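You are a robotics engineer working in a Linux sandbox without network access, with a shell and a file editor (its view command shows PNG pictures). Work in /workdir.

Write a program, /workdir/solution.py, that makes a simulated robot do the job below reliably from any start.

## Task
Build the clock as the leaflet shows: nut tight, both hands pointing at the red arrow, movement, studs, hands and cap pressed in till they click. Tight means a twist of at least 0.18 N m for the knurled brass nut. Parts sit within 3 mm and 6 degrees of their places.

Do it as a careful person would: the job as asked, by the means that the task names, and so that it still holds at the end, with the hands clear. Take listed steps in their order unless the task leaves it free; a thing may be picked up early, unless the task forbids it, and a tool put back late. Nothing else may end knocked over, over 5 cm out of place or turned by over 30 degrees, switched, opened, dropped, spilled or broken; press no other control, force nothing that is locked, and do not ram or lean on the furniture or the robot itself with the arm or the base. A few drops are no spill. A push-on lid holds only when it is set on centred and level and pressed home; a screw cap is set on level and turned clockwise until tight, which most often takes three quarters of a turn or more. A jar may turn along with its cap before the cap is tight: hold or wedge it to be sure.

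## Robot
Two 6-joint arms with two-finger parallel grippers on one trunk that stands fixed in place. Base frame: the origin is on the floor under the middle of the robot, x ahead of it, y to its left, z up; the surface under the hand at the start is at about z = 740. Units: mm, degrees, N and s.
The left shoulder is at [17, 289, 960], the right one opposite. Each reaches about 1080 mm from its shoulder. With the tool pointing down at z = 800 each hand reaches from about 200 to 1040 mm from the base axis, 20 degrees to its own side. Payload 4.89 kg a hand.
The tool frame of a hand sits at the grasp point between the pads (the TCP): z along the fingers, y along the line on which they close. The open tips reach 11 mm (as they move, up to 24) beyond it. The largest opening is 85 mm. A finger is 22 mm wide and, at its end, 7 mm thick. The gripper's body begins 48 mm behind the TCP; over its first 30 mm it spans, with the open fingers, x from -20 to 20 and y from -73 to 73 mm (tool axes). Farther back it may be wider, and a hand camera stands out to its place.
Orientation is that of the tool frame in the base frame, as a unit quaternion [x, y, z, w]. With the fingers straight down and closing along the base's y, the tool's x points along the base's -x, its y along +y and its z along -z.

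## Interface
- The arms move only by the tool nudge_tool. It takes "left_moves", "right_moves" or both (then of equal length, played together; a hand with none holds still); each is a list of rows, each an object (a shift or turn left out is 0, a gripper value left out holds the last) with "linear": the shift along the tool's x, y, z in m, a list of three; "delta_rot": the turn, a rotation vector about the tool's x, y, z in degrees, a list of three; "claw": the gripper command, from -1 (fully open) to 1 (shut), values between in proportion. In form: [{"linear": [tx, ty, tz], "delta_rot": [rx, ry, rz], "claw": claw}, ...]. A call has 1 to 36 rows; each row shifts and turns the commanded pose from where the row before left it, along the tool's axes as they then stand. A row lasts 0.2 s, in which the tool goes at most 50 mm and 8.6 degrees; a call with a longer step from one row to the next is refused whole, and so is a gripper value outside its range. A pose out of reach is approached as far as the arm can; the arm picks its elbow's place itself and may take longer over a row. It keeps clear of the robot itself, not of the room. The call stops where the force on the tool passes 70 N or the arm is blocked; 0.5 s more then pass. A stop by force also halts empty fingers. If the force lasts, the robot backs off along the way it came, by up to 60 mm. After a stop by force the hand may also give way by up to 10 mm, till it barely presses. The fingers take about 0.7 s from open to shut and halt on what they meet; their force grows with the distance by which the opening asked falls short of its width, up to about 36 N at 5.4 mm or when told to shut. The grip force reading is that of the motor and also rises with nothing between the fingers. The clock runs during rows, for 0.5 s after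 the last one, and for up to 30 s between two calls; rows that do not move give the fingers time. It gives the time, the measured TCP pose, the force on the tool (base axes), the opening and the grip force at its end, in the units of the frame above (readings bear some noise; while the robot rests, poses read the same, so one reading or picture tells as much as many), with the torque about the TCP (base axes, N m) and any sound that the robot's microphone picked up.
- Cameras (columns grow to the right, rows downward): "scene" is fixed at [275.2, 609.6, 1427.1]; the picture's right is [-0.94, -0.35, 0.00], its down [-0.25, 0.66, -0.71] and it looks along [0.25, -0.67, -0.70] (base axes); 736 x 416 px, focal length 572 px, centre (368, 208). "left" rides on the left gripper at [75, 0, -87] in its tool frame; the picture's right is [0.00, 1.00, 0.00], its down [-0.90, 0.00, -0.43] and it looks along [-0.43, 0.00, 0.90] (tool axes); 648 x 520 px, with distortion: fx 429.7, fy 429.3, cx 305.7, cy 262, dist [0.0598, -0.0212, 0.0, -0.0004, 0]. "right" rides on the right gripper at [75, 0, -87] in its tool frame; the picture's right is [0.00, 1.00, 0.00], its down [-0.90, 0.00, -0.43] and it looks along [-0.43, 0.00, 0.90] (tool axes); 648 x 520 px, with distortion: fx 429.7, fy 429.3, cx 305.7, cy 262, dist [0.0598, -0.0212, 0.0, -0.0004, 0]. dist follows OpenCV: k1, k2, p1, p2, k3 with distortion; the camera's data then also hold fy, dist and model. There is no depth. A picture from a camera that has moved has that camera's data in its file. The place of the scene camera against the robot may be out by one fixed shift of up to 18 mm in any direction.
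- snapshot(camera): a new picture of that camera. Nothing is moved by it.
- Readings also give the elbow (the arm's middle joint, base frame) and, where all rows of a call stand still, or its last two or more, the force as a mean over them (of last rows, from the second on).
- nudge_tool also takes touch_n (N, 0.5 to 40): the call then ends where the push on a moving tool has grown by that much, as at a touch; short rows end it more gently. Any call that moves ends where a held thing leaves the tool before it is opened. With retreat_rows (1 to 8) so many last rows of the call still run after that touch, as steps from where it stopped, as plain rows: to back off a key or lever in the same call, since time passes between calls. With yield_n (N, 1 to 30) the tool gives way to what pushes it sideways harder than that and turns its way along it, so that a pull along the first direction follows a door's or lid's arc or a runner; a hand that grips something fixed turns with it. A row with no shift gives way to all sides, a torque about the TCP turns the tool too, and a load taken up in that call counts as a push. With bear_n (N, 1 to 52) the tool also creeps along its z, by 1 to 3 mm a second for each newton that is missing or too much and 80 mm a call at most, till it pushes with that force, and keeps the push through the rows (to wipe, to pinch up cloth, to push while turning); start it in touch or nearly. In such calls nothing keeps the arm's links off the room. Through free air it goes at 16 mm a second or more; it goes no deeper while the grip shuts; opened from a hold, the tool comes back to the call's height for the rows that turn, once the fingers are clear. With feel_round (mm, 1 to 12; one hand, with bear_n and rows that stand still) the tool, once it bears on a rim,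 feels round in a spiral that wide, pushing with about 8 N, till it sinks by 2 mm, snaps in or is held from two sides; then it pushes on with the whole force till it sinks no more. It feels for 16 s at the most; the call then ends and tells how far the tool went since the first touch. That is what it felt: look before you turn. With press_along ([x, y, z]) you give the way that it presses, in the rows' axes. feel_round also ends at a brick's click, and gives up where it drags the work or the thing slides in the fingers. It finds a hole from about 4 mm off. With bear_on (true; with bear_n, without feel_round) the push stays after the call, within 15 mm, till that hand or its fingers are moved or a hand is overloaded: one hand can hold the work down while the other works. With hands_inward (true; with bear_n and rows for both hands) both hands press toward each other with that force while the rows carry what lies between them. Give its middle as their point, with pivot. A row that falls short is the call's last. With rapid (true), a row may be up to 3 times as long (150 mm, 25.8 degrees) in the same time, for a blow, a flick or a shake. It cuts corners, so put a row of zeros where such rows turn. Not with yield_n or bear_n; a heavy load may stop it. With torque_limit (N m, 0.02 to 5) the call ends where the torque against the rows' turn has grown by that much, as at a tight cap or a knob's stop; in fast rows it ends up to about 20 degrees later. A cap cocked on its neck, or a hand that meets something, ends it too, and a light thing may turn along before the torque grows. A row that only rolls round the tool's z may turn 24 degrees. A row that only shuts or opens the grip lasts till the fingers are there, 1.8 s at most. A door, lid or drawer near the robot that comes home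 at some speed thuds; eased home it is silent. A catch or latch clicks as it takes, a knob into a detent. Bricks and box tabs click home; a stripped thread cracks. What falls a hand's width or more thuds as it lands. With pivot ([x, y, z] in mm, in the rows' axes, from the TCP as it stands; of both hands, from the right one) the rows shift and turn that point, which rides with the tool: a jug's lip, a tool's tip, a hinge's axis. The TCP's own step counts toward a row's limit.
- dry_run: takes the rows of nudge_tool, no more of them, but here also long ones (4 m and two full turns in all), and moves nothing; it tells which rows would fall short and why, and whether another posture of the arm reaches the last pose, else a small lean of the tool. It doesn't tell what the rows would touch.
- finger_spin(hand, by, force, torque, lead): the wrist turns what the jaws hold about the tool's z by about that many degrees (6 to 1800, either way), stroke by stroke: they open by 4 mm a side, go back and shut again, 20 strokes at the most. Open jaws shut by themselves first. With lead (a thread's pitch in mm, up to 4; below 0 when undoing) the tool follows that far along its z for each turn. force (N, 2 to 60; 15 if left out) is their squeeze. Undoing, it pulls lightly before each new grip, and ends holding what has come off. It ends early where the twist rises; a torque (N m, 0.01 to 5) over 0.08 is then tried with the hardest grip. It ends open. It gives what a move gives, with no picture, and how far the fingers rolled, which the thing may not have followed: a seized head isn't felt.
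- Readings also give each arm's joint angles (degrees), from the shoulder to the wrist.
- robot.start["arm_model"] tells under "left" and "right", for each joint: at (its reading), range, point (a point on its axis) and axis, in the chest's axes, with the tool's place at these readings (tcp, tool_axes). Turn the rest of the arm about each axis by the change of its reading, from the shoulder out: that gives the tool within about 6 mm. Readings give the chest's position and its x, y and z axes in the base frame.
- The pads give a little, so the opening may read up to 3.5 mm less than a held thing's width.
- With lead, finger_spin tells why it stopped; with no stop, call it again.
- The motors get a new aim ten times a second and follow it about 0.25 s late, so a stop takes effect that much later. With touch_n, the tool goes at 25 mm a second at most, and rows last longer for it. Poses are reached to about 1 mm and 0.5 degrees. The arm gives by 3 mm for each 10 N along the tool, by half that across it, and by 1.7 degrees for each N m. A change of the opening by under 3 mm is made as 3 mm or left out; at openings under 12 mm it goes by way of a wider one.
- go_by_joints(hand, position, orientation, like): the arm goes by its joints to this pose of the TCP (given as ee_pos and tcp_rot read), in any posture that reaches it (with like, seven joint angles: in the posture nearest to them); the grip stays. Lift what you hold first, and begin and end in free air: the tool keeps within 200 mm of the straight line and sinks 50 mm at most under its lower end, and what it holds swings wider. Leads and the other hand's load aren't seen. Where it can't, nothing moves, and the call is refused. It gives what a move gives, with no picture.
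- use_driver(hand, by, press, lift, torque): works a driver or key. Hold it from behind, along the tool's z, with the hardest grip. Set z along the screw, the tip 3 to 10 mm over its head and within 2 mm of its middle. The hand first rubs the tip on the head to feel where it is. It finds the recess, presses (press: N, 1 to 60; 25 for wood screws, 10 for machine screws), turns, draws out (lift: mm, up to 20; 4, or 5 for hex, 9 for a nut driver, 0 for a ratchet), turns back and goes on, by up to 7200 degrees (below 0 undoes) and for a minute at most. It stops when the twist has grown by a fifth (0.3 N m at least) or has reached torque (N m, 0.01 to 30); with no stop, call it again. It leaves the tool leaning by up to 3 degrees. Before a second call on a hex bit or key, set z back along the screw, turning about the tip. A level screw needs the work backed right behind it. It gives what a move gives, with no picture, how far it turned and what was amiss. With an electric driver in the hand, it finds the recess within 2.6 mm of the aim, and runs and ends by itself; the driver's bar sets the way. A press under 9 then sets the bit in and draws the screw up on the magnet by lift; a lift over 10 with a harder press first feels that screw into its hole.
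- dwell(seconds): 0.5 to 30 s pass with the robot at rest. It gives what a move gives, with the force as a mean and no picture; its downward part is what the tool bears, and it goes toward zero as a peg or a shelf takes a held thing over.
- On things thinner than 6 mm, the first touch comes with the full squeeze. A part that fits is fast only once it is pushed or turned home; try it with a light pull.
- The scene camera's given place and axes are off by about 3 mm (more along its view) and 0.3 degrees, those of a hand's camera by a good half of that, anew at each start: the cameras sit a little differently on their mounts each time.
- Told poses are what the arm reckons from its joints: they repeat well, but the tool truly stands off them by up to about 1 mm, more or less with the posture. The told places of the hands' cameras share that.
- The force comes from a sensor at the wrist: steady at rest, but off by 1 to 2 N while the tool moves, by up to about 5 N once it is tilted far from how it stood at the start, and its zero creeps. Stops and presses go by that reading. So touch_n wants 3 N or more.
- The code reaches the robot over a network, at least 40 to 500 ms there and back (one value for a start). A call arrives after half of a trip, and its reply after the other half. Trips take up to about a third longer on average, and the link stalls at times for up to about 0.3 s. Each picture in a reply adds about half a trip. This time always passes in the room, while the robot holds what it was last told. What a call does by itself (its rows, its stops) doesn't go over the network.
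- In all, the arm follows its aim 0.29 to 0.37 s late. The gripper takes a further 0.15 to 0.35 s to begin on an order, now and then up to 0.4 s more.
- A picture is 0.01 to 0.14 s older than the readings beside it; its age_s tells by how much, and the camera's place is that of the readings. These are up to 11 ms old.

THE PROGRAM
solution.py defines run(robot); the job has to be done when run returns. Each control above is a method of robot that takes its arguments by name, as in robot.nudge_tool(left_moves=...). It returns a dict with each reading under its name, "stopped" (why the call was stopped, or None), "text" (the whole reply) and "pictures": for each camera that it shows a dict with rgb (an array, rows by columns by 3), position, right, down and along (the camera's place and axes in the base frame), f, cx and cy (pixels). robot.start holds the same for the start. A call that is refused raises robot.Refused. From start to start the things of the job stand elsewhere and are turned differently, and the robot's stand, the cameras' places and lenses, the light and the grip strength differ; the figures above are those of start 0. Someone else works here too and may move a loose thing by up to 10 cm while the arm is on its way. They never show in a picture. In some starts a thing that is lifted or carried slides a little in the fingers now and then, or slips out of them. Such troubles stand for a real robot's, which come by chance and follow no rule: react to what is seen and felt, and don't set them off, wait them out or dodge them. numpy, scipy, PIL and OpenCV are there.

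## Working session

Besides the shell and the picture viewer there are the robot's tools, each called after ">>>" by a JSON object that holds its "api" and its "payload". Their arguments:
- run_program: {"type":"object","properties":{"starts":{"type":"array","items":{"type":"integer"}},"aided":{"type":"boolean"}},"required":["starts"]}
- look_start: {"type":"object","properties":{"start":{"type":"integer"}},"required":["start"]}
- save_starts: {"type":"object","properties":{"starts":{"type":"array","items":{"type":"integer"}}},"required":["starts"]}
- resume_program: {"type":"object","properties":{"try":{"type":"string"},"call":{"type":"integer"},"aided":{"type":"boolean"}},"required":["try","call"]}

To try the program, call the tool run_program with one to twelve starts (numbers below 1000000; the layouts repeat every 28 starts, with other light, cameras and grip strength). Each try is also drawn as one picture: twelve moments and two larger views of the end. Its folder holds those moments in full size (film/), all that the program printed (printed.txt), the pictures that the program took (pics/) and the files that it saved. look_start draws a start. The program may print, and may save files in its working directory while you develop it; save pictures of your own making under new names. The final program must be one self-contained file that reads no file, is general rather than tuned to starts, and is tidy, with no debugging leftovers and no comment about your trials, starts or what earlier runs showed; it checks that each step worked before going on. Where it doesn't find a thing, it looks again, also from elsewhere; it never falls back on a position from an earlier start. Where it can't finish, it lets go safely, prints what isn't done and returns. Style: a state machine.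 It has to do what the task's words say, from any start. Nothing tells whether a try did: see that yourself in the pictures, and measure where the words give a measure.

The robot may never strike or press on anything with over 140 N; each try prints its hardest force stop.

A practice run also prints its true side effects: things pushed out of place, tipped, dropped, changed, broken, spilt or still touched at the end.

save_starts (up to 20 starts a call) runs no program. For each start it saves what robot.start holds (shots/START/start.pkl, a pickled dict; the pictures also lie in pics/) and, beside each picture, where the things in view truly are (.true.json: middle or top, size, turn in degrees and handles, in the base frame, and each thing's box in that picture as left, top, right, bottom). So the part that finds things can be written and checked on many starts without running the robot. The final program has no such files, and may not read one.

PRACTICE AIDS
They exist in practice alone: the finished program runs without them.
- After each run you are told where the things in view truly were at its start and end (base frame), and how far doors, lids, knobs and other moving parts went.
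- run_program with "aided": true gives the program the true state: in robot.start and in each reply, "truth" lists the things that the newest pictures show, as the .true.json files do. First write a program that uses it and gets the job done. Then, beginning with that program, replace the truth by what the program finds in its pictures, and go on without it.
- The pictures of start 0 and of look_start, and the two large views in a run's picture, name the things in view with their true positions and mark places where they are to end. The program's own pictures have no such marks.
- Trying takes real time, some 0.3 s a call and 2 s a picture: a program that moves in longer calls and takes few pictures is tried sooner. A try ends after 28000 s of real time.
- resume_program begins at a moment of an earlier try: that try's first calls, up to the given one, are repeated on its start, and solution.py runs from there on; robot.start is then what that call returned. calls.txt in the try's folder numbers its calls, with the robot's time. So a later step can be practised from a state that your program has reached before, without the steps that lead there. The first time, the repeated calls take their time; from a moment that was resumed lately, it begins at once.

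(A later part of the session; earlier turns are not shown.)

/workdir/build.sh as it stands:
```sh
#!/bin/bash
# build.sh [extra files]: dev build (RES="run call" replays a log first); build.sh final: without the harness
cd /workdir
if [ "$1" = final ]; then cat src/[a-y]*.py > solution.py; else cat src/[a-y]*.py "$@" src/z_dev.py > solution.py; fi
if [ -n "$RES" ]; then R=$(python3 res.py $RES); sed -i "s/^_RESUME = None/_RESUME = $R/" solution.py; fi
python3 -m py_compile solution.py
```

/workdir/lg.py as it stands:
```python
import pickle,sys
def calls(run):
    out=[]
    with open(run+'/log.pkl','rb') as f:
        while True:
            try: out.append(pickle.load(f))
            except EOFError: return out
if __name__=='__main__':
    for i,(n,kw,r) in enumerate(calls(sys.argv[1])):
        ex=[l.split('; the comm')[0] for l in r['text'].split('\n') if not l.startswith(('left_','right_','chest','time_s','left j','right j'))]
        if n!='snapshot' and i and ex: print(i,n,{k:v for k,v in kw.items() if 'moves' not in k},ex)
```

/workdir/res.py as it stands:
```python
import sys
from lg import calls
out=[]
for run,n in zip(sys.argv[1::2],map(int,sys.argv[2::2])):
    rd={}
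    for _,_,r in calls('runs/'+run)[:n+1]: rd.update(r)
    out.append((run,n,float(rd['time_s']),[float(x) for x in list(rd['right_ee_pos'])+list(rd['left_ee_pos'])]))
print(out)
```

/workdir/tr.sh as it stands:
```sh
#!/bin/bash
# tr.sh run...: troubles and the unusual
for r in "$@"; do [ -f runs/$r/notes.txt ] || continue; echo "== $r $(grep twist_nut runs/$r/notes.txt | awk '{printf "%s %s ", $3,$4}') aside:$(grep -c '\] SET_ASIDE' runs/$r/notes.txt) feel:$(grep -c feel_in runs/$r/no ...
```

>>> {"api": "run_program", "payload": {"starts": [147,149,159,160,161,162,163,164,165,166,167,178]}}

```text
start 147: the program ran to its end; ended at 998 s after 517 calls; force stops 0; side effects: none; picture: runs/047_start147/film.png
truly, at the start (base frame, mm): marbled clock dial middle [695.0, -23.0, 748.0], turned 19.0 degrees; yellow centre cover middle [778.0, 255.0, 745.0], turned -178.0 degrees; steel washer middle [784.0, -287.0, 758.0], turned -90.0 degrees; small orange stud middle [645.0, 276.0, 748.0], turned 19.0 degrees; large teal stud middle [548.0, 132.0, 750.0], turned 2.0 degrees; small orange stud middle [596.0, 147.0, 748.0], turned -52.0 degrees; small orange stud middle [676.0, 239.0, 760.0], turned -92.0 degrees; small orange stud middle [675.0, 197.0, 760.0], turned -92.0 degrees; large teal stud middle [674.0, 156.0, 760.0], turned -92.0 degrees; small orange stud middle [588.0, -175.0, 748.0], turned 111.0 degrees; small orange stud middle [607.0, -231.0, 748.0], turned 57.0 degrees; large teal stud middle [566.0, -321.0, 750.0], turned 27.0 degrees; large teal stud middle [683.0, -178.0, 760.0], turned -90.0 degrees; small orange stud middle [683.0, -220.0, 760.0], turned -90.0 degrees; small orange stud middle [659.0, -341.0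, 750.0], turned -142.0 degrees; clock movement middle [764.0, 149.0, 766.0], turned -67.0 degrees
truly, at the end (base frame, mm): marbled clock dial middle [693.0, -23.0, 748.0], turned 17.0 degrees; yellow centre cover middle [692.0, -23.0, 762.0], turned 153.0 degrees; steel washer middle [692.0, -22.0, 769.0], turned -89.0 degrees; small orange stud middle [676.0, -98.0, 758.0], turned 111.0 degrees; large teal stud middle [715.0, -96.0, 758.0], turned 4.0 degrees; small orange stud middle [618.0, -5.0, 758.0], turned 169.0 degrees; small orange stud middle [768.0, -40.0, 758.0], turned -120.0 degrees; small orange stud middle [745.0, 34.0, 758.0], turned -104.0 degrees; large teal stud middle [766.0, 0.0, 758.0], turned -90.0 degrees; small orange stud middle [749.0, -75.0, 758.0], turned -99.0 degrees; small orange stud middle [636.0, 30.0, 758.0], turned -105.0 degrees; large teal stud middle [619.0, -45.0, 758.0], turned 59.0 degrees; large teal stud middle [670.0, 51.0, 758.0], turned -87.0 degrees; small orange stud middle [710.0, 52.0, 758.0], turned -87.0 degrees; small orange stud middle [640.0, -79.0, 758.0], turned -142.0 degrees; clock movement middle [693.0, -23.0, 773.0], turned 17.0 degrees
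real time 1421 s, cpu 126 s

start 149: the program ran to its end; ended at 1177 s after 547 calls; force stops 0; side effects: none; picture: runs/047_start149/film.png
truly, at the start (base frame, mm): marbled clock dial middle [741.0, 36.0, 748.0], turned 86.0 degrees; yellow centre cover middle [774.0, 321.0, 745.0], turned -81.0 degrees; steel washer middle [776.0, -227.0, 758.0], turned -96.0 degrees; small orange stud middle [629.0, 272.0, 760.0], turned -89.0 degrees; large teal stud middle [630.0, 230.0, 760.0], turned -89.0 degrees; small orange stud middle [570.0, 194.0, 748.0], turned 61.0 degrees; small orange stud middle [752.0, 313.0, 758.0], turned 14.0 degrees; small orange stud middle [720.0, 226.0, 748.0], turned 157.0 degrees; large teal stud middle [755.0, 181.0, 750.0], turned -137.0 degrees; small orange stud middle [595.0, -116.0, 748.0], turned 58.0 degrees; small orange stud middle [599.0, -190.0, 748.0], turned -169.0 degrees; large teal stud middle [589.0, -241.0, 750.0], turned -83.0 degrees; large teal stud middle [694.0, -109.0, 760.0], turned -91.0 degrees; small orange stud middle [693.0, -151.0, 760.0], turned -91.0 degrees; small orange stud middle [705.0, -269.0, 750.0], turned 39.0 degrees; clock movement middle [818.0, 205.0, 758.0], turned -88.0 degrees
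truly, at the end (base frame, mm): marbled clock dial middle [739.0, 37.0, 748.0], turned 85.0 degrees; yellow centre cover middle [740.0, 37.0, 762.0], turned -87.0 degrees; small orange stud middle [707.0, 107.0, 758.0], turned -109.0 degrees; large teal stud middle [816.0, 31.0, 758.0], turned -109.0 degrees; small orange stud middle [772.0, -33.0, 758.0], turned 114.0 degrees; small orange stud middle [784.0, 100.0, 758.0], turned 93.0 degrees; small orange stud middle [809.0, 70.0, 758.0], turned 49.0 degrees; large teal stud middle [663.0, 44.0, 758.0], turned -141.0 degrees; small orange stud middle [802.0, -7.0, 758.0], turned -73.0 degrees; small orange stud middle [670.0, 5.0, 758.0], turned -140.0 degrees; large teal stud middle [733.0, -39.0, 758.0], turned -73.0 degrees; large teal stud middle [746.0, 114.0, 758.0], turned -81.0 degrees; small orange stud middle [676.0, 81.0, 758.0], turned -81.0 degrees; small orange stud middle [695.0, -26.0, 758.0], turned 46.0 degrees; knurled brass nut middle [739.0, 37.0, 774.0], turned 99.0 degrees; short hour hand middle [721.0, 39.0, 782.0], turned 84.0 degrees
real time 1599 s, cpu 121 s

start 159: the program ran to its end; ended at 1128 s after 611 calls; force stops 0; side effects: none; picture: runs/047_start159/film.png
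truly, at the start (base frame, mm): marbled clock dial middle [673.0, 25.0, 748.0], turned -89.0 degrees; yellow centre cover middle [752.0, 271.0, 745.0], turned -32.0 degrees; steel washer middle [738.0, -219.0, 758.0], turned -86.0 degrees; small orange stud middle [574.0, 317.0, 748.0], turned 36.0 degrees; large teal stud middle [431.0, 159.0, 750.0], turned -13.0 degrees; small orange stud middle [588.0, 184.0, 760.0], turned -90.0 degrees; small orange stud middle [664.0, 256.0, 748.0], turned -121.0 degrees; small orange stud middle [666.0, 214.0, 748.0], turned 80.0 degrees; large teal stud middle [630.0, 184.0, 760.0], turned -90.0 degrees; small orange stud middle [533.0, -74.0, 748.0], turned 154.0 degrees; small orange stud middle [540.0, -148.0, 750.0], turned -180.0 degrees; large teal stud middle [368.0, -82.0, 750.0], turned -10.0 degrees; large teal stud middle [672.0, -125.0, 750.0], turned 90.0 degrees; small orange stud middle [633.0, -170.0, 760.0], turned -90.0 degrees; small orange stud middle [633.0, -212.0, 760.0], turned -90.0 degrees; clock movement middle [729.0, 182.0, 758.0], turned -174.0 degrees
truly, at the end (base frame, mm): marbled clock dial middle [671.0, 26.0, 748.0], turned -90.0 degrees; yellow centre cover middle [670.0, 26.0, 762.0], turned -63.0 degrees; small orange stud middle [633.0, 93.0, 758.0], turned 149.0 degrees; large teal stud middle [670.0, -51.0, 758.0], turned -13.0 degrees; small orange stud middle [737.0, -13.0, 758.0], turned -136.0 degrees; small orange stud middle [738.0, 64.0, 758.0], turned 66.0 degrees; small orange stud middle [710.0, 93.0, 758.0], turned 135.0 degrees; large teal stud middle [748.0, 26.0, 758.0], turned -105.0 degrees; small orange stud middle [604.0, -12.0, 758.0], turned -111.0 degrees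; small orange stud middle [604.0, 65.0, 758.0], turned -1.0 degrees; large teal stud middle [594.0, 27.0, 758.0], turned -117.0 degrees; large teal stud middle [671.0, 103.0, 758.0], turned 58.0 degrees; small orange stud middle [709.0, -41.0, 758.0], turned -75.0 degrees; small orange stud middle [632.0, -40.0, 758.0], turned -75.0 degrees; knurled brass nut middle [671.0, 26.0, 774.0], turned -133.0 degrees; short hour hand middle [689.0, 26.0, 782.0], turned -90.0 degrees
real time 1482 s, cpu 143 s

start 160: the program ran to its end; ended at 1172 s after 534 calls; force stops 0; side effects: none; picture: runs/047_start160/film.png
truly, at the start (base frame, mm): marbled clock dial middle [794.0, 26.0, 748.0], turned 81.0 degrees; yellow centre cover middle [691.0, 359.0, 745.0], turned 111.0 degrees; steel washer middle [835.0, -233.0, 758.0], turned -99.0 degrees; small orange stud middle [653.0, 322.0, 748.0], turned -103.0 degrees; large teal stud middle [552.0, 267.0, 750.0], turned -87.0 degrees; small orange stud middle [640.0, 208.0, 748.0], turned -99.0 degrees; small orange stud middle [752.0, 312.0, 748.0], turned -85.0 degrees; small orange stud middle [732.0, 223.0, 760.0], turned -88.0 degrees; large teal stud middle [733.0, 181.0, 760.0], turned -88.0 degrees; small orange stud middle [618.0, -112.0, 748.0], turned -148.0 degrees; small orange stud middle [653.0, -155.0, 750.0], turned 12.0 degrees; large teal stud middle [615.0, -231.0, 750.0], turned -24.0 degrees; large teal stud middle [733.0, -128.0, 760.0], turned -90.0 degrees; small orange stud middle [733.0, -170.0, 760.0], turned -90.0 degrees; small orange stud middle [733.0, -212.0, 760.0], turned -90.0 degrees; clock movement middle [839.0, 215.0, 758.0], turned 134.0 degrees
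truly, at the end (base frame, mm): marbled clock dial middle [789.0, 23.0, 748.0], turned 81.0 degrees; yellow centre cover middle [789.0, 23.0, 762.0], turned 27.0 degrees; steel washer middle [789.0, 23.0, 769.0], turned -79.0 degrees; small orange stud middle [718.0, -5.0, 758.0], turned 162.0 degrees; large teal stud middle [778.0, -53.0, 758.0], turned -95.0 degrees; small orange stud middle [741.0, -37.0, 758.0], turned 130.0 degrees; small orange stud middle [817.0, -49.0, 758.0], turned 101.0 degrees; small orange stud middle [761.0, 95.0, 758.0], turned -98.0 degrees; large teal stud middle [801.0, 99.0, 758.0], turned -82.0 degrees; small orange stud middle [861.0, 51.0, 758.0], turned -118.0 degrees; small orange stud middle [849.0, -25.0, 758.0], turned -170.0 degrees; large teal stud middle [865.0, 12.0, 758.0], turned -123.0 degrees; large teal stud middle [713.0, 34.0, 758.0], turned -83.0 degrees; small orange stud middle [729.0, 71.0, 758.0], turned -83.0 degrees; small orange stud middle [837.0, 83.0, 758.0], turned 53.0 degrees; knurled brass nut middle [789.0, 23.0, 774.0], turned 0.0 degrees
real time 1541 s, cpu 136 s

start 161: the program ran to its end; ended at 1029 s after 526 calls; force stops 0; side effects: none; picture: runs/047_start161/film.png
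truly, at the start (base frame, mm): marbled clock dial middle [722.0, 23.0, 748.0], turned -102.0 degrees; yellow centre cover middle [515.0, 97.0, 745.0], turned -20.0 degrees; steel washer middle [754.0, -235.0, 758.0], turned -93.0 degrees; small orange stud middle [530.0, 322.0, 748.0], turned -172.0 degrees; large teal stud middle [579.0, 220.0, 760.0], turned -91.0 degrees; small orange stud middle [524.0, 159.0, 748.0], turned -42.0 degrees; small orange stud middle [648.0, 309.0, 748.0], turned -6.0 degrees; small orange stud middle [621.0, 220.0, 760.0], turned -91.0 degrees; large teal stud middle [683.0, 183.0, 750.0], turned -118.0 degrees; small orange stud middle [507.0, -75.0, 748.0], turned -94.0 degrees; small orange stud middle [501.0, -153.0, 750.0], turned 145.0 degrees; large teal stud middle [530.0, -274.0, 750.0], turned 172.0 degrees; large teal stud middle [653.0, -162.0, 760.0], turned -93.0 degrees; small orange stud middle [650.0, -204.0, 760.0], turned -93.0 degrees; small orange stud middle [636.0, -291.0, 750.0], turned -51.0 degrees; clock movement middle [792.0, 233.0, 758.0], turned 25.0 degrees
truly, at the end (base frame, mm): marbled clock dial middle [721.0, 22.0, 748.0], turned -102.0 degrees; yellow centre cover middle [720.0, 22.0, 762.0], turned -18.0 degrees; steel washer middle [721.0, 22.0, 769.0], turned -93.0 degrees; small orange stud middle [794.0, 46.0, 758.0], turned 114.0 degrees; large teal stud middle [705.0, -53.0, 758.0], turned -102.0 degrees; small orange stud middle [669.0, -35.0, 758.0], turned 115.0 degrees; small orange stud middle [696.0, 96.0, 758.0], turned 129.0 degrees; small orange stud middle [778.0, -29.0, 758.0], turned -59.0 degrees; large teal stud middle [736.0, 98.0, 758.0], turned 46.0 degrees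; small orange stud middle [647.0, -2.0, 758.0], turned -132.0 degrees; small orange stud middle [663.0, 74.0, 758.0], turned 82.0 degrees; large teal stud middle [645.0, 38.0, 758.0], turned 175.0 degrees; large teal stud middle [796.0, 7.0, 758.0], turned -90.0 degrees; small orange stud middle [745.0, -51.0, 758.0], turned -90.0 degrees; small orange stud middle [772.0, 80.0, 758.0], turned -80.0 degrees; knurled brass nut middle [721.0, 22.0, 774.0], turned 165.0 degrees
real time 1404 s, cpu 114 s

start 162: the program ran to its end; ended at 1019 s after 557 calls; force stops 0; side effects: none; picture: runs/047_start162/film.png
truly, at the start (base frame, mm): marbled clock dial middle [692.0, 15.0, 748.0], turned -86.0 degrees; yellow centre cover middle [538.0, 205.0, 745.0], turned -159.0 degrees; steel washer middle [764.0, -259.0, 758.0], turned -85.0 degrees; small orange stud middle [615.0, 313.0, 748.0], turned -147.0 degrees; large teal stud middle [627.0, 203.0, 760.0], turned -79.0 degrees; small orange stud middle [541.0, 137.0, 748.0], turned -116.0 degrees; small orange stud middle [660.0, 253.0, 760.0], turned -79.0 degrees; small orange stud middle [704.0, 235.0, 747.0], turned 21.0 degrees; large teal stud middle [676.0, 170.0, 760.0], turned -79.0 degrees; small orange stud middle [538.0, -99.0, 748.0], turned 164.0 degrees; small orange stud middle [558.0, -157.0, 748.0], turned -4.0 degrees; large teal stud middle [591.0, -212.0, 760.0], turned -90.0 degrees; large teal stud middle [672.0, -120.0, 750.0], turned -94.0 degrees; small orange stud middle [633.0, -170.0, 760.0], turned -90.0 degrees; small orange stud middle [674.0, -234.0, 750.0], turned 69.0 degrees; clock movement middle [777.0, 246.0, 758.0], turned -85.0 degrees
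truly, at the end (base frame, mm): marbled clock dial middle [692.0, 16.0, 748.0], turned -86.0 degrees; yellow centre cover middle [692.0, 17.0, 762.0], turned -172.0 degrees; small orange stud middle [649.0, 80.0, 758.0], turned 105.0 degrees; large teal stud middle [697.0, -61.0, 758.0], turned -89.0 degrees; small orange stud middle [628.0, -27.0, 758.0], turned 67.0 degrees; small orange stud middle [735.0, -48.0, 758.0], turned -75.0 degrees; small orange stud middle [726.0, 85.0, 758.0], turned -33.0 degrees; large teal stud middle [769.0, 22.0, 758.0], turned -90.0 degrees; small orange stud middle [658.0, -53.0, 758.0], turned -100.0 degrees; small orange stud middle [756.0, 59.0, 758.0], turned -131.0 degrees; large teal stud middle [615.0, 11.0, 758.0], turned -70.0 degrees; large teal stud middle [687.0, 93.0, 758.0], turned 64.0 degrees; small orange stud middle [761.0, -18.0, 758.0], turned -71.0 degrees; small orange stud middle [623.0, 50.0, 758.0], turned 160.0 degrees; knurled brass nut middle [692.0, 16.0, 774.0], turned -30.0 degrees; short hour hand middle [711.0, 18.0, 782.0], turned -85.0 degrees
real time 1387 s, cpu 122 s

start 163: the program ran to its end; ended at 1079 s after 561 calls; force stops 0; side effects: none; picture: runs/047_start163/film.png
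truly, at the start (base frame, mm): marbled clock dial middle [471.0, 45.0, 748.0], turned -6.0 degrees; yellow centre cover middle [708.0, 292.0, 745.0], turned -177.0 degrees; steel washer middle [741.0, -205.0, 758.0], turned -88.0 degrees; small orange stud middle [530.0, 302.0, 748.0], turned -167.0 degrees; large teal stud middle [552.0, 250.0, 750.0], turned 104.0 degrees; small orange stud middle [506.0, 211.0, 748.0], turned -47.0 degrees; small orange stud middle [638.0, 333.0, 748.0], turned 95.0 degrees; small orange stud middle [673.0, 233.0, 748.0], turned -6.0 degrees; large teal stud middle [633.0, 188.0, 760.0], turned -90.0 degrees; small orange stud middle [514.0, -122.0, 748.0], turned -89.0 degrees; small orange stud middle [547.0, -153.0, 750.0], turned 56.0 degrees; large teal stud middle [462.0, -168.0, 750.0], turned 161.0 degrees; large teal stud middle [634.0, -137.0, 760.0], turned -90.0 degrees; small orange stud middle [634.0, -179.0, 760.0], turned -90.0 degrees; small orange stud middle [666.0, -225.0, 750.0], turned 127.0 degrees; clock movement middle [780.0, 47.0, 758.0], turned 64.0 degrees
truly, at the end (base frame, mm): marbled clock dial middle [470.0, 44.0, 748.0], turned -6.0 degrees; yellow centre cover middle [470.0, 44.0, 762.0], turned 175.0 degrees; small orange stud middle [425.0, -17.0, 758.0], turned -95.0 degrees; large teal stud middle [394.0, 53.0, 758.0], turned 151.0 degrees; small orange stud middle [541.0, 75.0, 758.0], turned 151.0 degrees; small orange stud middle [408.0, 90.0, 758.0], turned 123.0 degrees; small orange stud middle [440.0, 115.0, 758.0], turned 133.0 degrees; large teal stud middle [547.0, 36.0, 758.0], turned -97.0 degrees; small orange stud middle [532.0, -1.0, 758.0], turned -60.0 degrees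; small orange stud middle [501.0, -26.0, 758.0], turned 101.0 degrees; large teal stud middle [479.0, 121.0, 758.0], turned 170.0 degrees; large teal stud middle [462.0, -32.0, 758.0], turned -81.0 degrees; small orange stud middle [516.0, 106.0, 758.0], turned -96.0 degrees; small orange stud middle [400.0, 14.0, 758.0], turned -89.0 degrees; knurled brass nut middle [470.0, 44.0, 774.0], turned -90.0 degrees; short hour hand middle [472.0, 63.0, 782.0], turned -6.0 degrees
real time 1412 s, cpu 117 s

start 164: the program ran to its end; ended at 1222 s after 540 calls; force stops 0; side effects: none; picture: runs/047_start164/film.png
truly, at the start (base frame, mm): marbled clock dial middle [697.0, -66.0, 748.0], turned -91.0 degrees; yellow centre cover middle [649.0, 247.0, 745.0], turned -150.0 degrees; steel washer middle [694.0, -381.0, 758.0], turned -100.0 degrees; small orange stud middle [463.0, 181.0, 748.0], turned -100.0 degrees; large teal stud middle [463.0, 139.0, 750.0], turned -99.0 degrees; small orange stud middle [479.0, 35.0, 748.0], turned 109.0 degrees; small orange stud middle [562.0, 179.0, 760.0], turned -87.0 degrees; small orange stud middle [564.0, 137.0, 760.0], turned -87.0 degrees; large teal stud middle [567.0, 95.0, 760.0], turned -87.0 degrees; small orange stud middle [471.0, -200.0, 748.0], turned 10.0 degrees; small orange stud middle [532.0, -291.0, 760.0], turned -87.0 degrees; large teal stud middle [446.0, -322.0, 750.0], turned -73.0 degrees; large teal stud middle [571.0, -247.0, 760.0], turned -87.0 degrees; small orange stud middle [574.0, -289.0, 760.0], turned -87.0 degrees; small orange stud middle [565.0, -367.0, 748.0], turned 116.0 degrees; clock movement middle [688.0, 96.0, 758.0], turned -175.0 degrees
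truly, at the end (base frame, mm): marbled clock dial middle [694.0, -66.0, 748.0], turned -90.0 degrees; yellow centre cover middle [694.0, -66.0, 762.0], turned -150.0 degrees; small orange stud middle [732.0, 1.0, 758.0], turned 100.0 degrees; large teal stud middle [617.0, -66.0, 758.0], turned -66.0 degrees; small orange stud middle [627.0, -27.0, 758.0], turned 122.0 degrees; small orange stud middle [655.0, -133.0, 758.0], turned -87.0 degrees; small orange stud middle [760.0, -104.0, 758.0], turned -117.0 degrees; large teal stud middle [771.0, -66.0, 758.0], turned -87.0 degrees; small orange stud middle [655.0, 1.0, 758.0], turned -120.0 degrees; small orange stud middle [627.0, -104.0, 758.0], turned -25.0 degrees; large teal stud middle [694.0, 11.0, 758.0], turned -58.0 degrees; large teal stud middle [694.0, -143.0, 758.0], turned -87.0 degrees; small orange stud middle [732.0, -133.0, 758.0], turned -71.0 degrees; small orange stud middle [760.0, -27.0, 758.0], turned -41.0 degrees; clock movement middle [694.0, -66.0, 773.0], turned -90.0 degrees; knurled brass nut middle [694.0, -66.0, 774.0], turned -162.0 degrees
real time 1612 s, cpu 122 s

start 165: the program ran to its end; ended at 1064 s after 587 calls; force stops 0; side effects: none; picture: runs/047_start165/film.png
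truly, at the start (base frame, mm): marbled clock dial middle [626.0, -38.0, 748.0], turned 93.0 degrees; yellow centre cover middle [815.0, -22.0, 745.0], turned -91.0 degrees; steel washer middle [798.0, -252.0, 758.0], turned -112.0 degrees; small orange stud middle [597.0, 256.0, 748.0], turned 96.0 degrees; large teal stud middle [593.0, 167.0, 760.0], turned -94.0 degrees; small orange stud middle [593.0, 94.0, 748.0], turned -19.0 degrees; small orange stud middle [660.0, 236.0, 748.0], turned -45.0 degrees; small orange stud middle [754.0, 213.0, 748.0], turned 39.0 degrees; large teal stud middle [706.0, 127.0, 750.0], turned 126.0 degrees; small orange stud middle [641.0, -178.0, 760.0], turned -90.0 degrees; small orange stud middle [594.0, -198.0, 748.0], turned 161.0 degrees; large teal stud middle [531.0, -270.0, 750.0], turned 167.0 degrees; large teal stud middle [683.0, -178.0, 760.0], turned -90.0 degrees; small orange stud middle [719.0, -236.0, 748.0], turned -30.0 degrees; small orange stud middle [706.0, -294.0, 750.0], turned -144.0 degrees; clock movement middle [780.0, 147.0, 758.0], turned 74.0 degrees
truly, at the end (base frame, mm): marbled clock dial middle [625.0, -37.0, 748.0], turned 92.0 degrees; yellow centre cover middle [625.0, -38.0, 762.0], turned -90.0 degrees; steel washer middle [625.0, -37.0, 769.0], turned -126.0 degrees; small orange stud middle [690.0, 4.0, 758.0], turned 65.0 degrees; large teal stud middle [702.0, -34.0, 758.0], turned -91.0 degrees; small orange stud middle [589.0, -106.0, 758.0], turned 95.0 degrees; small orange stud middle [666.0, -103.0, 758.0], turned 75.0 degrees; small orange stud middle [661.0, 31.0, 758.0], turned 118.0 degrees; large teal stud middle [622.0, 40.0, 758.0], turned 114.0 degrees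; small orange stud middle [557.0, -1.0, 758.0], turned -72.0 degrees; small orange stud middle [693.0, -73.0, 758.0], turned -133.0 degrees; large teal stud middle [628.0, -114.0, 758.0], turned 169.0 degrees; large teal stud middle [548.0, -40.0, 758.0], turned -87.0 degrees; small orange stud middle [559.0, -78.0, 758.0], turned -53.0 degrees; small orange stud middle [584.0, 28.0, 758.0], turned 11.0 degrees; clock movement middle [625.0, -37.0, 773.0], turned 91.0 degrees
real time 1482 s, cpu 144 s

start 166: the program ran to its end; ended at 1008 s after 557 calls; force stops 0; side effects: none; picture: runs/047_start166/film.png
truly, at the start (base frame, mm): marbled clock dial middle [616.0, -55.0, 748.0], turned 3.0 degrees; yellow centre cover middle [681.0, 229.0, 745.0], turned -142.0 degrees; steel washer middle [784.0, -280.0, 758.0], turned -92.0 degrees; small orange stud middle [616.0, 261.0, 748.0], turned 35.0 degrees; large teal stud middle [520.0, 140.0, 760.0], turned -73.0 degrees; small orange stud middle [532.0, 100.0, 760.0], turned -73.0 degrees; small orange stud middle [643.0, 201.0, 748.0], turned 170.0 degrees; small orange stud middle [684.0, 136.0, 748.0], turned 75.0 degrees; large teal stud middle [735.0, 113.0, 750.0], turned 88.0 degrees; small orange stud middle [532.0, -199.0, 748.0], turned -120.0 degrees; small orange stud middle [520.0, -246.0, 748.0], turned 65.0 degrees; large teal stud middle [583.0, -314.0, 760.0], turned -92.0 degrees; large teal stud middle [628.0, -231.0, 760.0], turned -92.0 degrees; small orange stud middle [661.0, -311.0, 748.0], turned -159.0 degrees; small orange stud middle [625.0, -315.0, 760.0], turned -92.0 degrees; clock movement middle [764.0, -48.0, 758.0], turned -110.0 degrees
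truly, at the end (base frame, mm): marbled clock dial middle [616.0, -54.0, 748.0], turned 3.0 degrees; yellow centre cover middle [617.0, -54.0, 762.0], turned -153.0 degrees; steel washer middle [616.0, -54.0, 769.0], turned -93.0 degrees; small orange stud middle [547.0, -19.0, 758.0], turned 136.0 degrees; large teal stud middle [621.0, -131.0, 758.0], turned -86.0 degrees; small orange stud middle [651.0, 15.0, 758.0], turned -70.0 degrees; small orange stud middle [552.0, -96.0, 758.0], turned -121.0 degrees; small orange stud middle [658.0, -118.0, 758.0], turned 134.0 degrees; large teal stud middle [693.0, -49.0, 758.0], turned 76.0 degrees; small orange stud middle [685.0, -88.0, 758.0], turned -127.0 degrees; small orange stud middle [582.0, -123.0, 758.0], turned -147.0 degrees; large teal stud middle [539.0, -58.0, 758.0], turned -59.0 degrees; large teal stud middle [612.0, 23.0, 758.0], turned -88.0 degrees; small orange stud middle [574.0, 11.0, 758.0], turned -135.0 degrees; small orange stud middle [680.0, -12.0, 758.0], turned -119.0 degrees; clock movement middle [616.0, -54.0, 773.0], turned 4.0 degrees
real time 1429 s, cpu 147 s

start 167: the program ran to its end; ended at 1147 s after 566 calls; force stops 0; side effects: none; picture: runs/047_start167/film.png
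truly, at the start (base frame, mm): marbled clock dial middle [816.0, -75.0, 748.0], turned 92.0 degrees; yellow centre cover middle [839.0, 243.0, 745.0], turned -139.0 degrees; steel washer middle [849.0, -321.0, 758.0], turned -88.0 degrees; small orange stud middle [650.0, 235.0, 748.0], turned 162.0 degrees; large teal stud middle [686.0, 168.0, 760.0], turned -84.0 degrees; small orange stud middle [644.0, -2.0, 748.0], turned 83.0 degrees; small orange stud middle [724.0, 213.0, 760.0], turned -84.0 degrees; small orange stud middle [728.0, 172.0, 760.0], turned -84.0 degrees; large teal stud middle [621.0, -45.0, 750.0], turned 44.0 degrees; small orange stud middle [600.0, -210.0, 748.0], turned 97.0 degrees; small orange stud middle [645.0, -249.0, 748.0], turned 11.0 degrees; large teal stud middle [569.0, -333.0, 750.0], turned 163.0 degrees; large teal stud middle [741.0, -227.0, 760.0], turned -92.0 degrees; small orange stud middle [740.0, -269.0, 760.0], turned -92.0 degrees; small orange stud middle [700.0, -348.0, 750.0], turned 167.0 degrees; clock movement middle [856.0, 96.0, 758.0], turned 157.0 degrees
truly, at the end (base frame, mm): marbled clock dial middle [816.0, -74.0, 748.0], turned 92.0 degrees; yellow centre cover middle [817.0, -75.0, 762.0], turned -156.0 degrees; small orange stud middle [751.0, -116.0, 758.0], turned 37.0 degrees; large teal stud middle [893.0, -71.0, 758.0], turned 38.0 degrees; small orange stud middle [882.0, -33.0, 758.0], turned 67.0 degrees; small orange stud middle [852.0, -6.0, 758.0], turned -97.0 degrees; small orange stud middle [775.0, -9.0, 758.0], turned -82.0 degrees; large teal stud middle [813.0, 3.0, 758.0], turned 46.0 degrees; small orange stud middle [858.0, -139.0, 758.0], turned 86.0 degrees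; small orange stud middle [885.0, -110.0, 758.0], turned 31.0 degrees; large teal stud middle [820.0, -151.0, 758.0], turned 180.0 degrees; large teal stud middle [740.0, -77.0, 758.0], turned -89.0 degrees; small orange stud middle [748.0, -39.0, 758.0], turned -75.0 degrees; small orange stud middle [781.0, -143.0, 758.0], turned 135.0 degrees; knurled brass nut middle [816.0, -74.0, 774.0], turned 51.0 degrees; short hour hand middle [798.0, -75.0, 782.0], turned 92.0 degrees
real time 1546 s, cpu 173 s

start 178: the program ran to its end; ended at 1289 s after 725 calls; force stops 0; side effects: none; picture: runs/047_start178/film.png
truly, at the start (base frame, mm): marbled clock dial middle [605.0, 32.0, 748.0], turned -92.0 degrees; yellow centre cover middle [755.0, 88.0, 745.0], turned 177.0 degrees; steel washer middle [722.0, -244.0, 758.0], turned -100.0 degrees; small orange stud middle [487.0, 323.0, 748.0], turned -130.0 degrees; large teal stud middle [398.0, 175.0, 750.0], turned 134.0 degrees; small orange stud middle [455.0, 190.0, 748.0], turned -43.0 degrees; small orange stud middle [629.0, 294.0, 748.0], turned -50.0 degrees; small orange stud middle [583.0, 230.0, 760.0], turned -90.0 degrees; large teal stud middle [583.0, 188.0, 760.0], turned -90.0 degrees; small orange stud middle [492.0, -99.0, 748.0], turned 102.0 degrees; small orange stud middle [485.0, -142.0, 750.0], turned 153.0 degrees; large teal stud middle [453.0, -104.0, 750.0], turned -37.0 degrees; large teal stud middle [583.0, -93.0, 750.0], turned 6.0 degrees; small orange stud middle [613.0, -180.0, 748.0], turned -165.0 degrees; small orange stud middle [613.0, -261.0, 748.0], turned -14.0 degrees; clock movement middle [679.0, 178.0, 758.0], turned 139.0 degrees
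truly, at the end (base frame, mm): marbled clock dial middle [608.0, 26.0, 748.0], turned -90.0 degrees; yellow centre cover middle [608.0, 27.0, 762.0], turned 176.0 degrees; small orange stud middle [541.0, 65.0, 758.0], turned 114.0 degrees; large teal stud middle [608.0, 103.0, 758.0], turned 134.0 degrees; small orange stud middle [541.0, -12.0, 758.0], turned 121.0 degrees; small orange stud middle [647.0, 93.0, 758.0], turned 115.0 degrees; small orange stud middle [674.0, -12.0, 758.0], turned -136.0 degrees; large teal stud middle [685.0, 26.0, 758.0], turned -90.0 degrees; small orange stud middle [646.0, -40.0, 758.0], turned 104.0 degrees; small orange stud middle [569.0, -40.0, 758.0], turned -57.0 degrees; large teal stud middle [608.0, -51.0, 758.0], turned -37.0 degrees; large teal stud middle [531.0, 27.0, 758.0], turned -24.0 degrees; small orange stud middle [675.0, 65.0, 758.0], turned 68.0 degrees; small orange stud middle [570.0, 93.0, 758.0], turned -71.0 degrees; knurled brass nut middle [608.0, 26.0, 774.0], turned -34.0 degrees; short hour hand middle [627.0, 26.0, 782.0], turned -91.0 degrees
real time 1795 s, cpu 229 s
```

```bash
cd /workdir && cp -r src src_047; for r in runs/047_*; do echo "== $r: $(cat $r/printed.txt | grep -v '^\[' | tr '\n' ';' | cut -c1-600)"; done; cat tq.sh endv.py tw.py | head -60
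```

```text
== runs/047_start147: real time 1421 s, cpu 126 s;
== runs/047_start149: real time 1599 s, cpu 121 s;
== runs/047_start159: real time 1482 s, cpu 143 s;
== runs/047_start160: real time 1541 s, cpu 136 s;
== runs/047_start161: real time 1404 s, cpu 114 s;
== runs/047_start162: real time 1387 s, cpu 122 s;
== runs/047_start163: real time 1412 s, cpu 117 s;
== runs/047_start164: real time 1612 s, cpu 122 s;
== runs/047_start165: real time 1482 s, cpu 144 s;
== runs/047_start166: real time 1429 s, cpu 147 s;
== runs/047_start167: real time 1546 s, cpu 173 s;
== runs/047_start178: real time 1795 s, cpu 229 s;
#!/bin/bash
./tr.sh "$@" | grep -v 'slipped out\|Not done: teal 12, teal 3, teal 6, teal 9, orange 1, orange 2, orange 4' | awk '{k=$0; sub(/^\[[0-9]*\] /,"",k); if(k==p){n++}else{ if(n)print "   (x" n+1 ")"; n=0; print}; p=k}'
for r in "$@"; do echo -n "$r drops $(grep -c DROP runs/$r/notes.txt) slips $(grep -c 'slipped out' runs/$r/notes.txt) $(grep '\] FINISH' runs/$r/notes.txt | cut -d' ' -f3-4) clicks $(python3 -c "
from lg import calls
print(sum('snap' in l for n,k,r in calls('runs/$r') for l in r.get('text','').splitlines() if l.startswith('heard')))"); "; done; echo
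# endv.py RUN...: the last picture of each try, cut to the dial
import sys,re
from dev import *
ims=[]
for run in sys.argv[1:]:
    L=calls('runs/'+run); c=[i for i,(n,k,r) in enumerate(L) if n=='snapshot'][-2:]
    for i in c[-1:] if len(sys.argv)>4 else c:
        im=cv2.imdecode(list(L[i][2]['pictures'].values())[0]['rgb'],1)[60:440,110:500,::-1].copy()
        cv2.putText(im,run[4:],(5,22),0,0.7,(0,0,255),2); ims.append(im)
mont(ims,min(4,len(ims)),'v/m.png',1 if len(ims)<5 else 0.8)
import sys,re
from lg import calls
import numpy as np
for run in sys.argv[1:]:
    L=calls('runs/'+run)
    for i,(n,k,r) in enumerate(L):
        if abs(k.get('torque_limit',0)-0.2)<0.05 and k['torque_limit']>0.15:
            h='right' if 'right_moves' in k else 'left'
            z=L[i-1][2][h+'_torque'][2]; o=[]
            def yaw(r):
                t=[t for t in r.get('truth') or [] if 'nut' in t['name']]; return t[0]['yaw'] if t else np.nan
            j=i
            while j==i or (len(L[j][1].get(h+'_moves',[]))==3 and 'claw' not in L[j][1][h+'_moves'][0]):
                o.append('%.2f'%(L[j][2][h+'_torque'][2]-z)+('/%.0f'%yaw(L[j][2]) if yaw(L[j][2])==yaw(L[j][2]) else '')); j+=1
            print(run[4:],'grip %.0f'%L[i-2][2][h+'_grasp_force'],'zero %.2f'%z,'Fz %.0f'%L[i-1][2][h+'_wrist_force'][2],re.search(r'row \d+',r['stopped']).group(0) if r['stopped'] else 'NO STOP',' '.join(o))
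```

```bash
cd /workdir && for r in runs/047_*; do echo "== $r: $(grep -E '^\[[0-9]+\] [a-zT N]' $r/notes.txt | grep -vE '^\[[0-9]+\]  ' | cut -c1-110 | tr '\n' ';' | cut -c1-900)"; done; python3 tw.py $(ls runs | grep ^047); for r in $(ls runs | grep ^047); do echo -n "$(python3 -c "
from lg import calls
print(sum('snap' in l for n,k,r in calls('runs/$r') for l in r.get('text','').splitlines() if l.startswith('heard')))") "; done; python3 endv.py $(ls runs | grep ^047)
```

```text
== runs/047_start147: [100] TIGHTEN nut t207;[516] The clock is built.;
== runs/047_start149: [125] TIGHTEN nut t273;[546] The clock is built.;
== runs/047_start159: [111] TIGHTEN nut t222;[205] teal stud at 6 o'clock: the teal stud doesn't lie as it was seen;[610] The clock is built.;
== runs/047_start160: [112] TIGHTEN nut t259;[393] orange stud at 10 o'clock: the orange stud doesn't lie as it was seen;[533] The clock is built.;
== runs/047_start161: [110] TIGHTEN nut t220;[525] The clock is built.;
== runs/047_start162: [110] TIGHTEN nut t217;[556] The clock is built.;
== runs/047_start163: [111] TIGHTEN nut t225;[560] The clock is built.;
== runs/047_start164: [111] TIGHTEN nut t262;[427] orange stud at 11 o'clock: it has shifted in the fingers;[429] orange stud at 11 o'clock: it slipped out of the fingers;[539] The clock is built.;
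== runs/047_start165: [108] TIGHTEN nut t202;[586] The clock is built.;
== runs/047_start166: [65] cover: the cover doesn't lie as it was seen;[138] TIGHTEN nut t275;[556] The clock is built.;
== runs/047_start167: [83] cover: the fingers closed to 0 mm, not to 57 mm;[157] TIGHTEN nut t331;[565] The clock is built.;
== runs/047_start178: [51] movement: a move fell short: stopped in row 23 (right hand): the held thing left the tool;[177] TIGHTEN nut t365;[374] orange stud at 4 o'clock: it slipped out of the fingers;[423] orange stud at 5 o'clock: the orange stud doesn't lie as it was seen;[660] minute hand: a move fell short: stopped in row 5 (right hand): the held thing left the tool;[724] The clock is built.;
start147 grip 28 zero 0.03 Fz 7 row 4 -0.14 0.13 0.17 0.15 0.14 0.14 0.17 0.20 0.17 0.13 0.12
start149 grip 29 zero -0.02 Fz 3 row 6 -0.15 0.13 0.16 0.23 0.23 0.19 0.16 0.14 0.16 0.22 0.20
start159 grip 42 zero 0.02 Fz 6 row 7 -0.18 0.15 0.17 0.18 0.30
start160 grip 41 zero 0.01 Fz 5 row 5 -0.16 0.16 0.21 0.33
start161 grip 29 zero 0.02 Fz 4 row 3 -0.13 0.13 0.16 0.16 0.14 0.14 0.21 0.20 0.21 0.23 0.11
start162 grip 28 zero -0.05 Fz 6 row 5 -0.07 0.15 0.11 0.13 0.16 0.18 0.15 0.16 0.17 0.16 0.21
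start163 grip 39 zero 0.02 Fz 8 row 8 -0.14 0.14 0.19 0.21 0.25 0.21 0.23 0.19 0.27 0.26 0.24
start164 grip 30 zero -0.03 Fz 7 row 3 -0.13 0.19 0.21 0.17 0.18 0.18 0.22 0.23 0.18 0.15 0.15
start165 grip 40 zero 0.01 Fz 4 row 7 -0.23 0.14 0.17 0.22 0.23 0.22 0.22 0.18 0.25 0.26 0.24
start166 grip 43 zero 0.04 Fz 7 row 9 -0.16 0.14 0.19 0.22 0.24 0.20 0.17 0.13 0.14 0.21 0.23
start167 grip 30 zero 0.04 Fz 4 row 7 -0.20 0.13 0.15 0.19 0.23 0.18 0.18 0.14 0.16 0.21 0.19
start178 grip 41 zero -0.01 Fz 6 row 2 -0.19 0.18 0.19 0.18 0.22 0.27 0.30
16 16 16 16 16 16 16 16 16 16 16 16 
```

View /workdir/v/m.png

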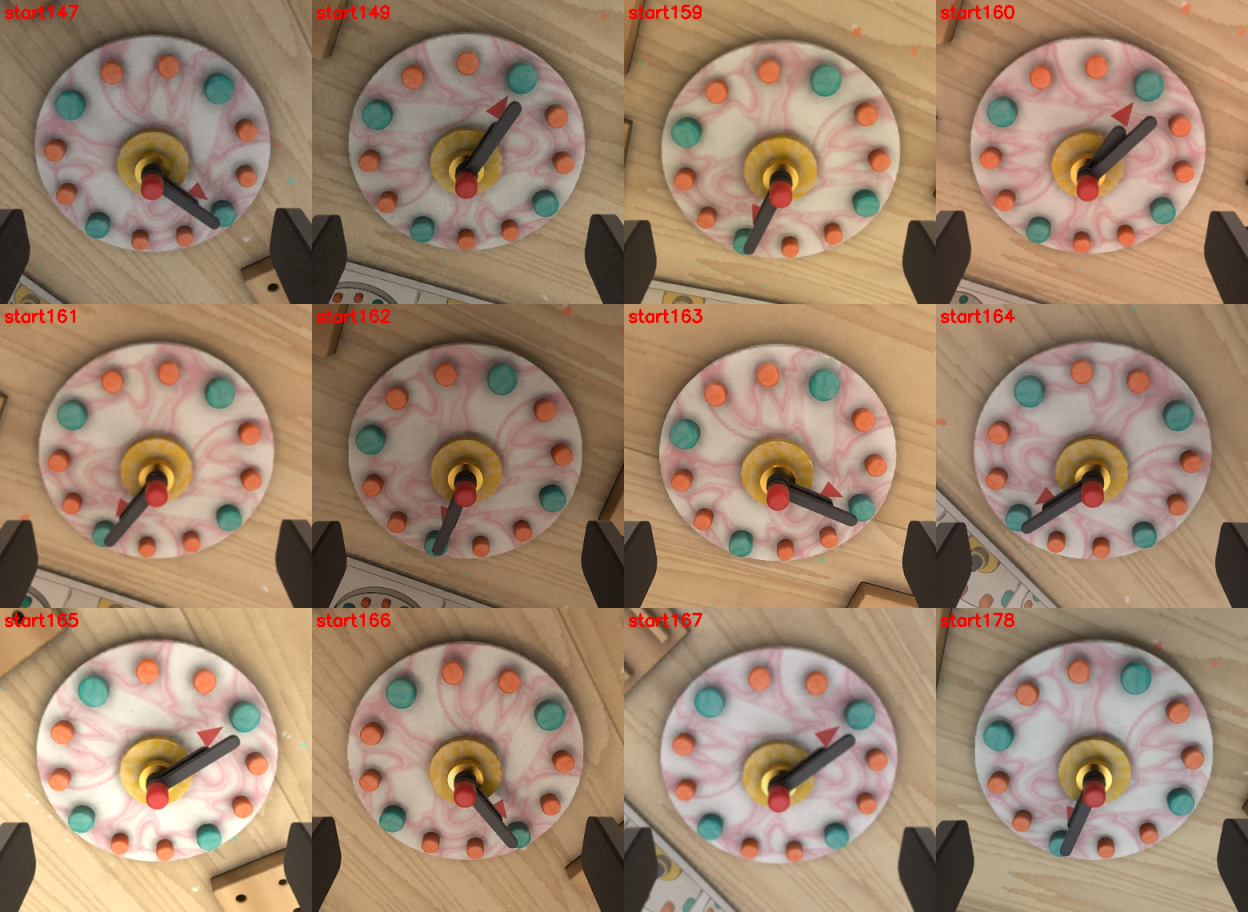

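```bash
cd /workdir; ls exp; cat nt.sh | head -20
```

```text
common.py
drop.py
e1.py
e2.py
e3.py
e4.py
few.py
hard.py
lift.py
nutx.py
nuty.py
old33.py
once.py
s1.py
some.py
trace.py
#!/bin/bash
# nt.sh run: condensed notes
grep -v "errand\|locate_dial True\| adjust\|LOOK\|     G(\|CHECK\|take_nut" runs/$1/notes.txt | sed 's/it sank and bears again, or is held from two sides/sank/; s/ stud at//; s/ o.clock//; s/  */ /g' | cut -c1-${2:-130}
```

```bash
cd /workdir && cat exp/nuty.py; ls runs | grep '^031\|^029'; for r in runs/031*; do grep -v "^\[[0-9]*\]    \(touch\|fit\|loc\|err\|look\|adj\)" $r/notes.txt | tail -22 | cut -c1-200; done
```

```text
_twist = Job.twist_nut
def _nuty(self):
    _twist(self)
    hand, rig = self.hand, self.rig
    rig.snapshot(hand); rig.call('snapshot', camera='scene'); rig.snapshot(OTHER[hand])
    def yaw():
        t = {x['name'].split()[-1]: x['yaw'] for x in rig.readings['truth']}
        return wrapped(t.get('nut', np.nan) - t.get('dial', 0) - y0)
    y0 = 0; y0 = yaw()
    def steps(name, n, by, rows=3):
        o = []
        for _ in range(n):
            rig.follow({hand: screwed(rig.aim[hand], by) + [rig.aim[hand] @ pose(axes=turn(Z, by))] * (rows - 1)})
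            o.append('%.1f:%.2f' % (-yaw(), rig.twist(hand) - zero))
        print(name, ' '.join(o), 'Fz %.0f' % rig.readings[hand + '_wrist_force'][2], 'z %.1f' % rig.tool(hand)[2, 3])
    rig.grip(hand, 38); rig.follow({hand: [rig.aim[hand]] * 3}); zero = rig.twist(hand); rig.grip(hand, 0)
    print('zero', y0, zero, [t['name'][-4:] for t in rig.readings['truth']])
    steps('out', 14, -6)
    steps('out', 2, -23)
    rig.grip(hand, 38); rig.follow({hand: [rig.aim[hand]] * 3}); zero = rig.twist(hand); rig.grip(hand, 0)
    print('zero', zero)
    for _ in range(12):
        if -yaw() < -45: steps('skip', 1, 12)
    steps('in', 22, 3)
    raise SystemError('end')


Job.twist_nut = _nuty
029_start30
031_start45
[180] skip -60.0:0.02 Fz 0 z 796.3
[181] skip -48.0:0.00 Fz -0 z 796.3
[182] skip -36.0:0.03 Fz 1 z 796.2
[204] in -33.0:0.03 -30.0:0.05 -27.0:0.04 -24.0:0.04 -21.0:0.06 -18.0:0.08 -16.0:0.08 -13.0:0.09 -10.0:0.12 -9.0:0.13 -7.0:0.13 -6.0:0.17 -5.0:0.20 -4.0:0.19 -4.0:0.16 -3.0:0.14 -3.0:0.12 -3.0:0.14 -3
[204] Traceback (most recent call last):
  File "solution.py", line 2194, in run
    _run(recorder)
    ~~~~^^^^^^^^^^
  File "solution.py", line 2051, in run
    Job(robot).run()
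    ~~~~~~~~~~~~~~^^
  File "solution.py", line 1655, in run
    state = getattr(self, state.name.lower())()
  File "solution.py", line 2075, in g
    return f(self)
  File "solution.py", line 1849, in tighten
    elif stiff and self.twist_nut():
                   ~~~~~~~~~~~~~~^^
  File "solution.py", line 2138, in _nuty
    raise SystemError('end')
SystemError: end
```

```bash
cd /workdir && python3 tw.py $(ls runs | grep ^046) | cut -c1-110; sed -i "s/^    raise SystemError('end')/    self.tries[self.step] = 99; rig.grip(hand, 38); rig.rise(hand, 50); raise Trouble('measured')/" exp/nuty.py; ./build.sh exp/trace.py exp/nuty.py
```

```text
start142 grip 28 zero 0.02 Fz 5 row 8 -0.16 0.10 0.16 0.17 0.21 0.15 0.17 0.18 0.24 0.22 0.16
start143 grip 29 zero 0.02 Fz 4 row 11 -0.17 0.14 0.17 0.14 0.13 0.16 0.15 0.16 0.14 0.12 0.10
start144 grip 25 zero 0.00 Fz 5 row 8 -0.16 0.15 0.16 0.19 0.15 0.15 0.17 0.21 0.21 0.14 0.14
start145 grip 42 zero 0.03 Fz 8 row 3 -0.22 0.17 0.20 0.26 0.31
start147 grip 28 zero 0.01 Fz 3 row 11 -0.18 0.14 0.17 0.18 0.18 0.17 0.17 0.19 0.20 0.17 0.15
start148 grip 29 zero 0.01 Fz 6 row 12 -0.10 0.16 0.14 0.16 0.14 0.17 0.18 0.15 0.13 0.11 0.12
start151 grip 28 zero -0.03 Fz 5 row 5 -0.03 0.20 0.21 0.24 0.22 0.21 0.21 0.24 0.26 0.23 0.20
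start153 grip 23 zero 0.00 Fz 6 row 9 -0.16 0.14 0.18 0.19 0.14 0.13 0.13 0.16 0.17 0.15 0.16
start155 grip 26 zero 0.00 Fz 4 row 6 -0.12 0.14 0.19 0.18 0.13 0.14 0.12 0.12 0.18 0.12 0.14
start156 grip 28 zero 0.01 Fz 5 row 10 -0.16 0.15 0.17 0.13 0.16 0.15 0.15 0.19 0.16 0.11 0.15
start158 grip 25 zero 0.03 Fz 4 row 6 -0.16 0.13 0.12 0.13 0.12 0.14 0.17 0.13 0.11 0.09 0.14
```

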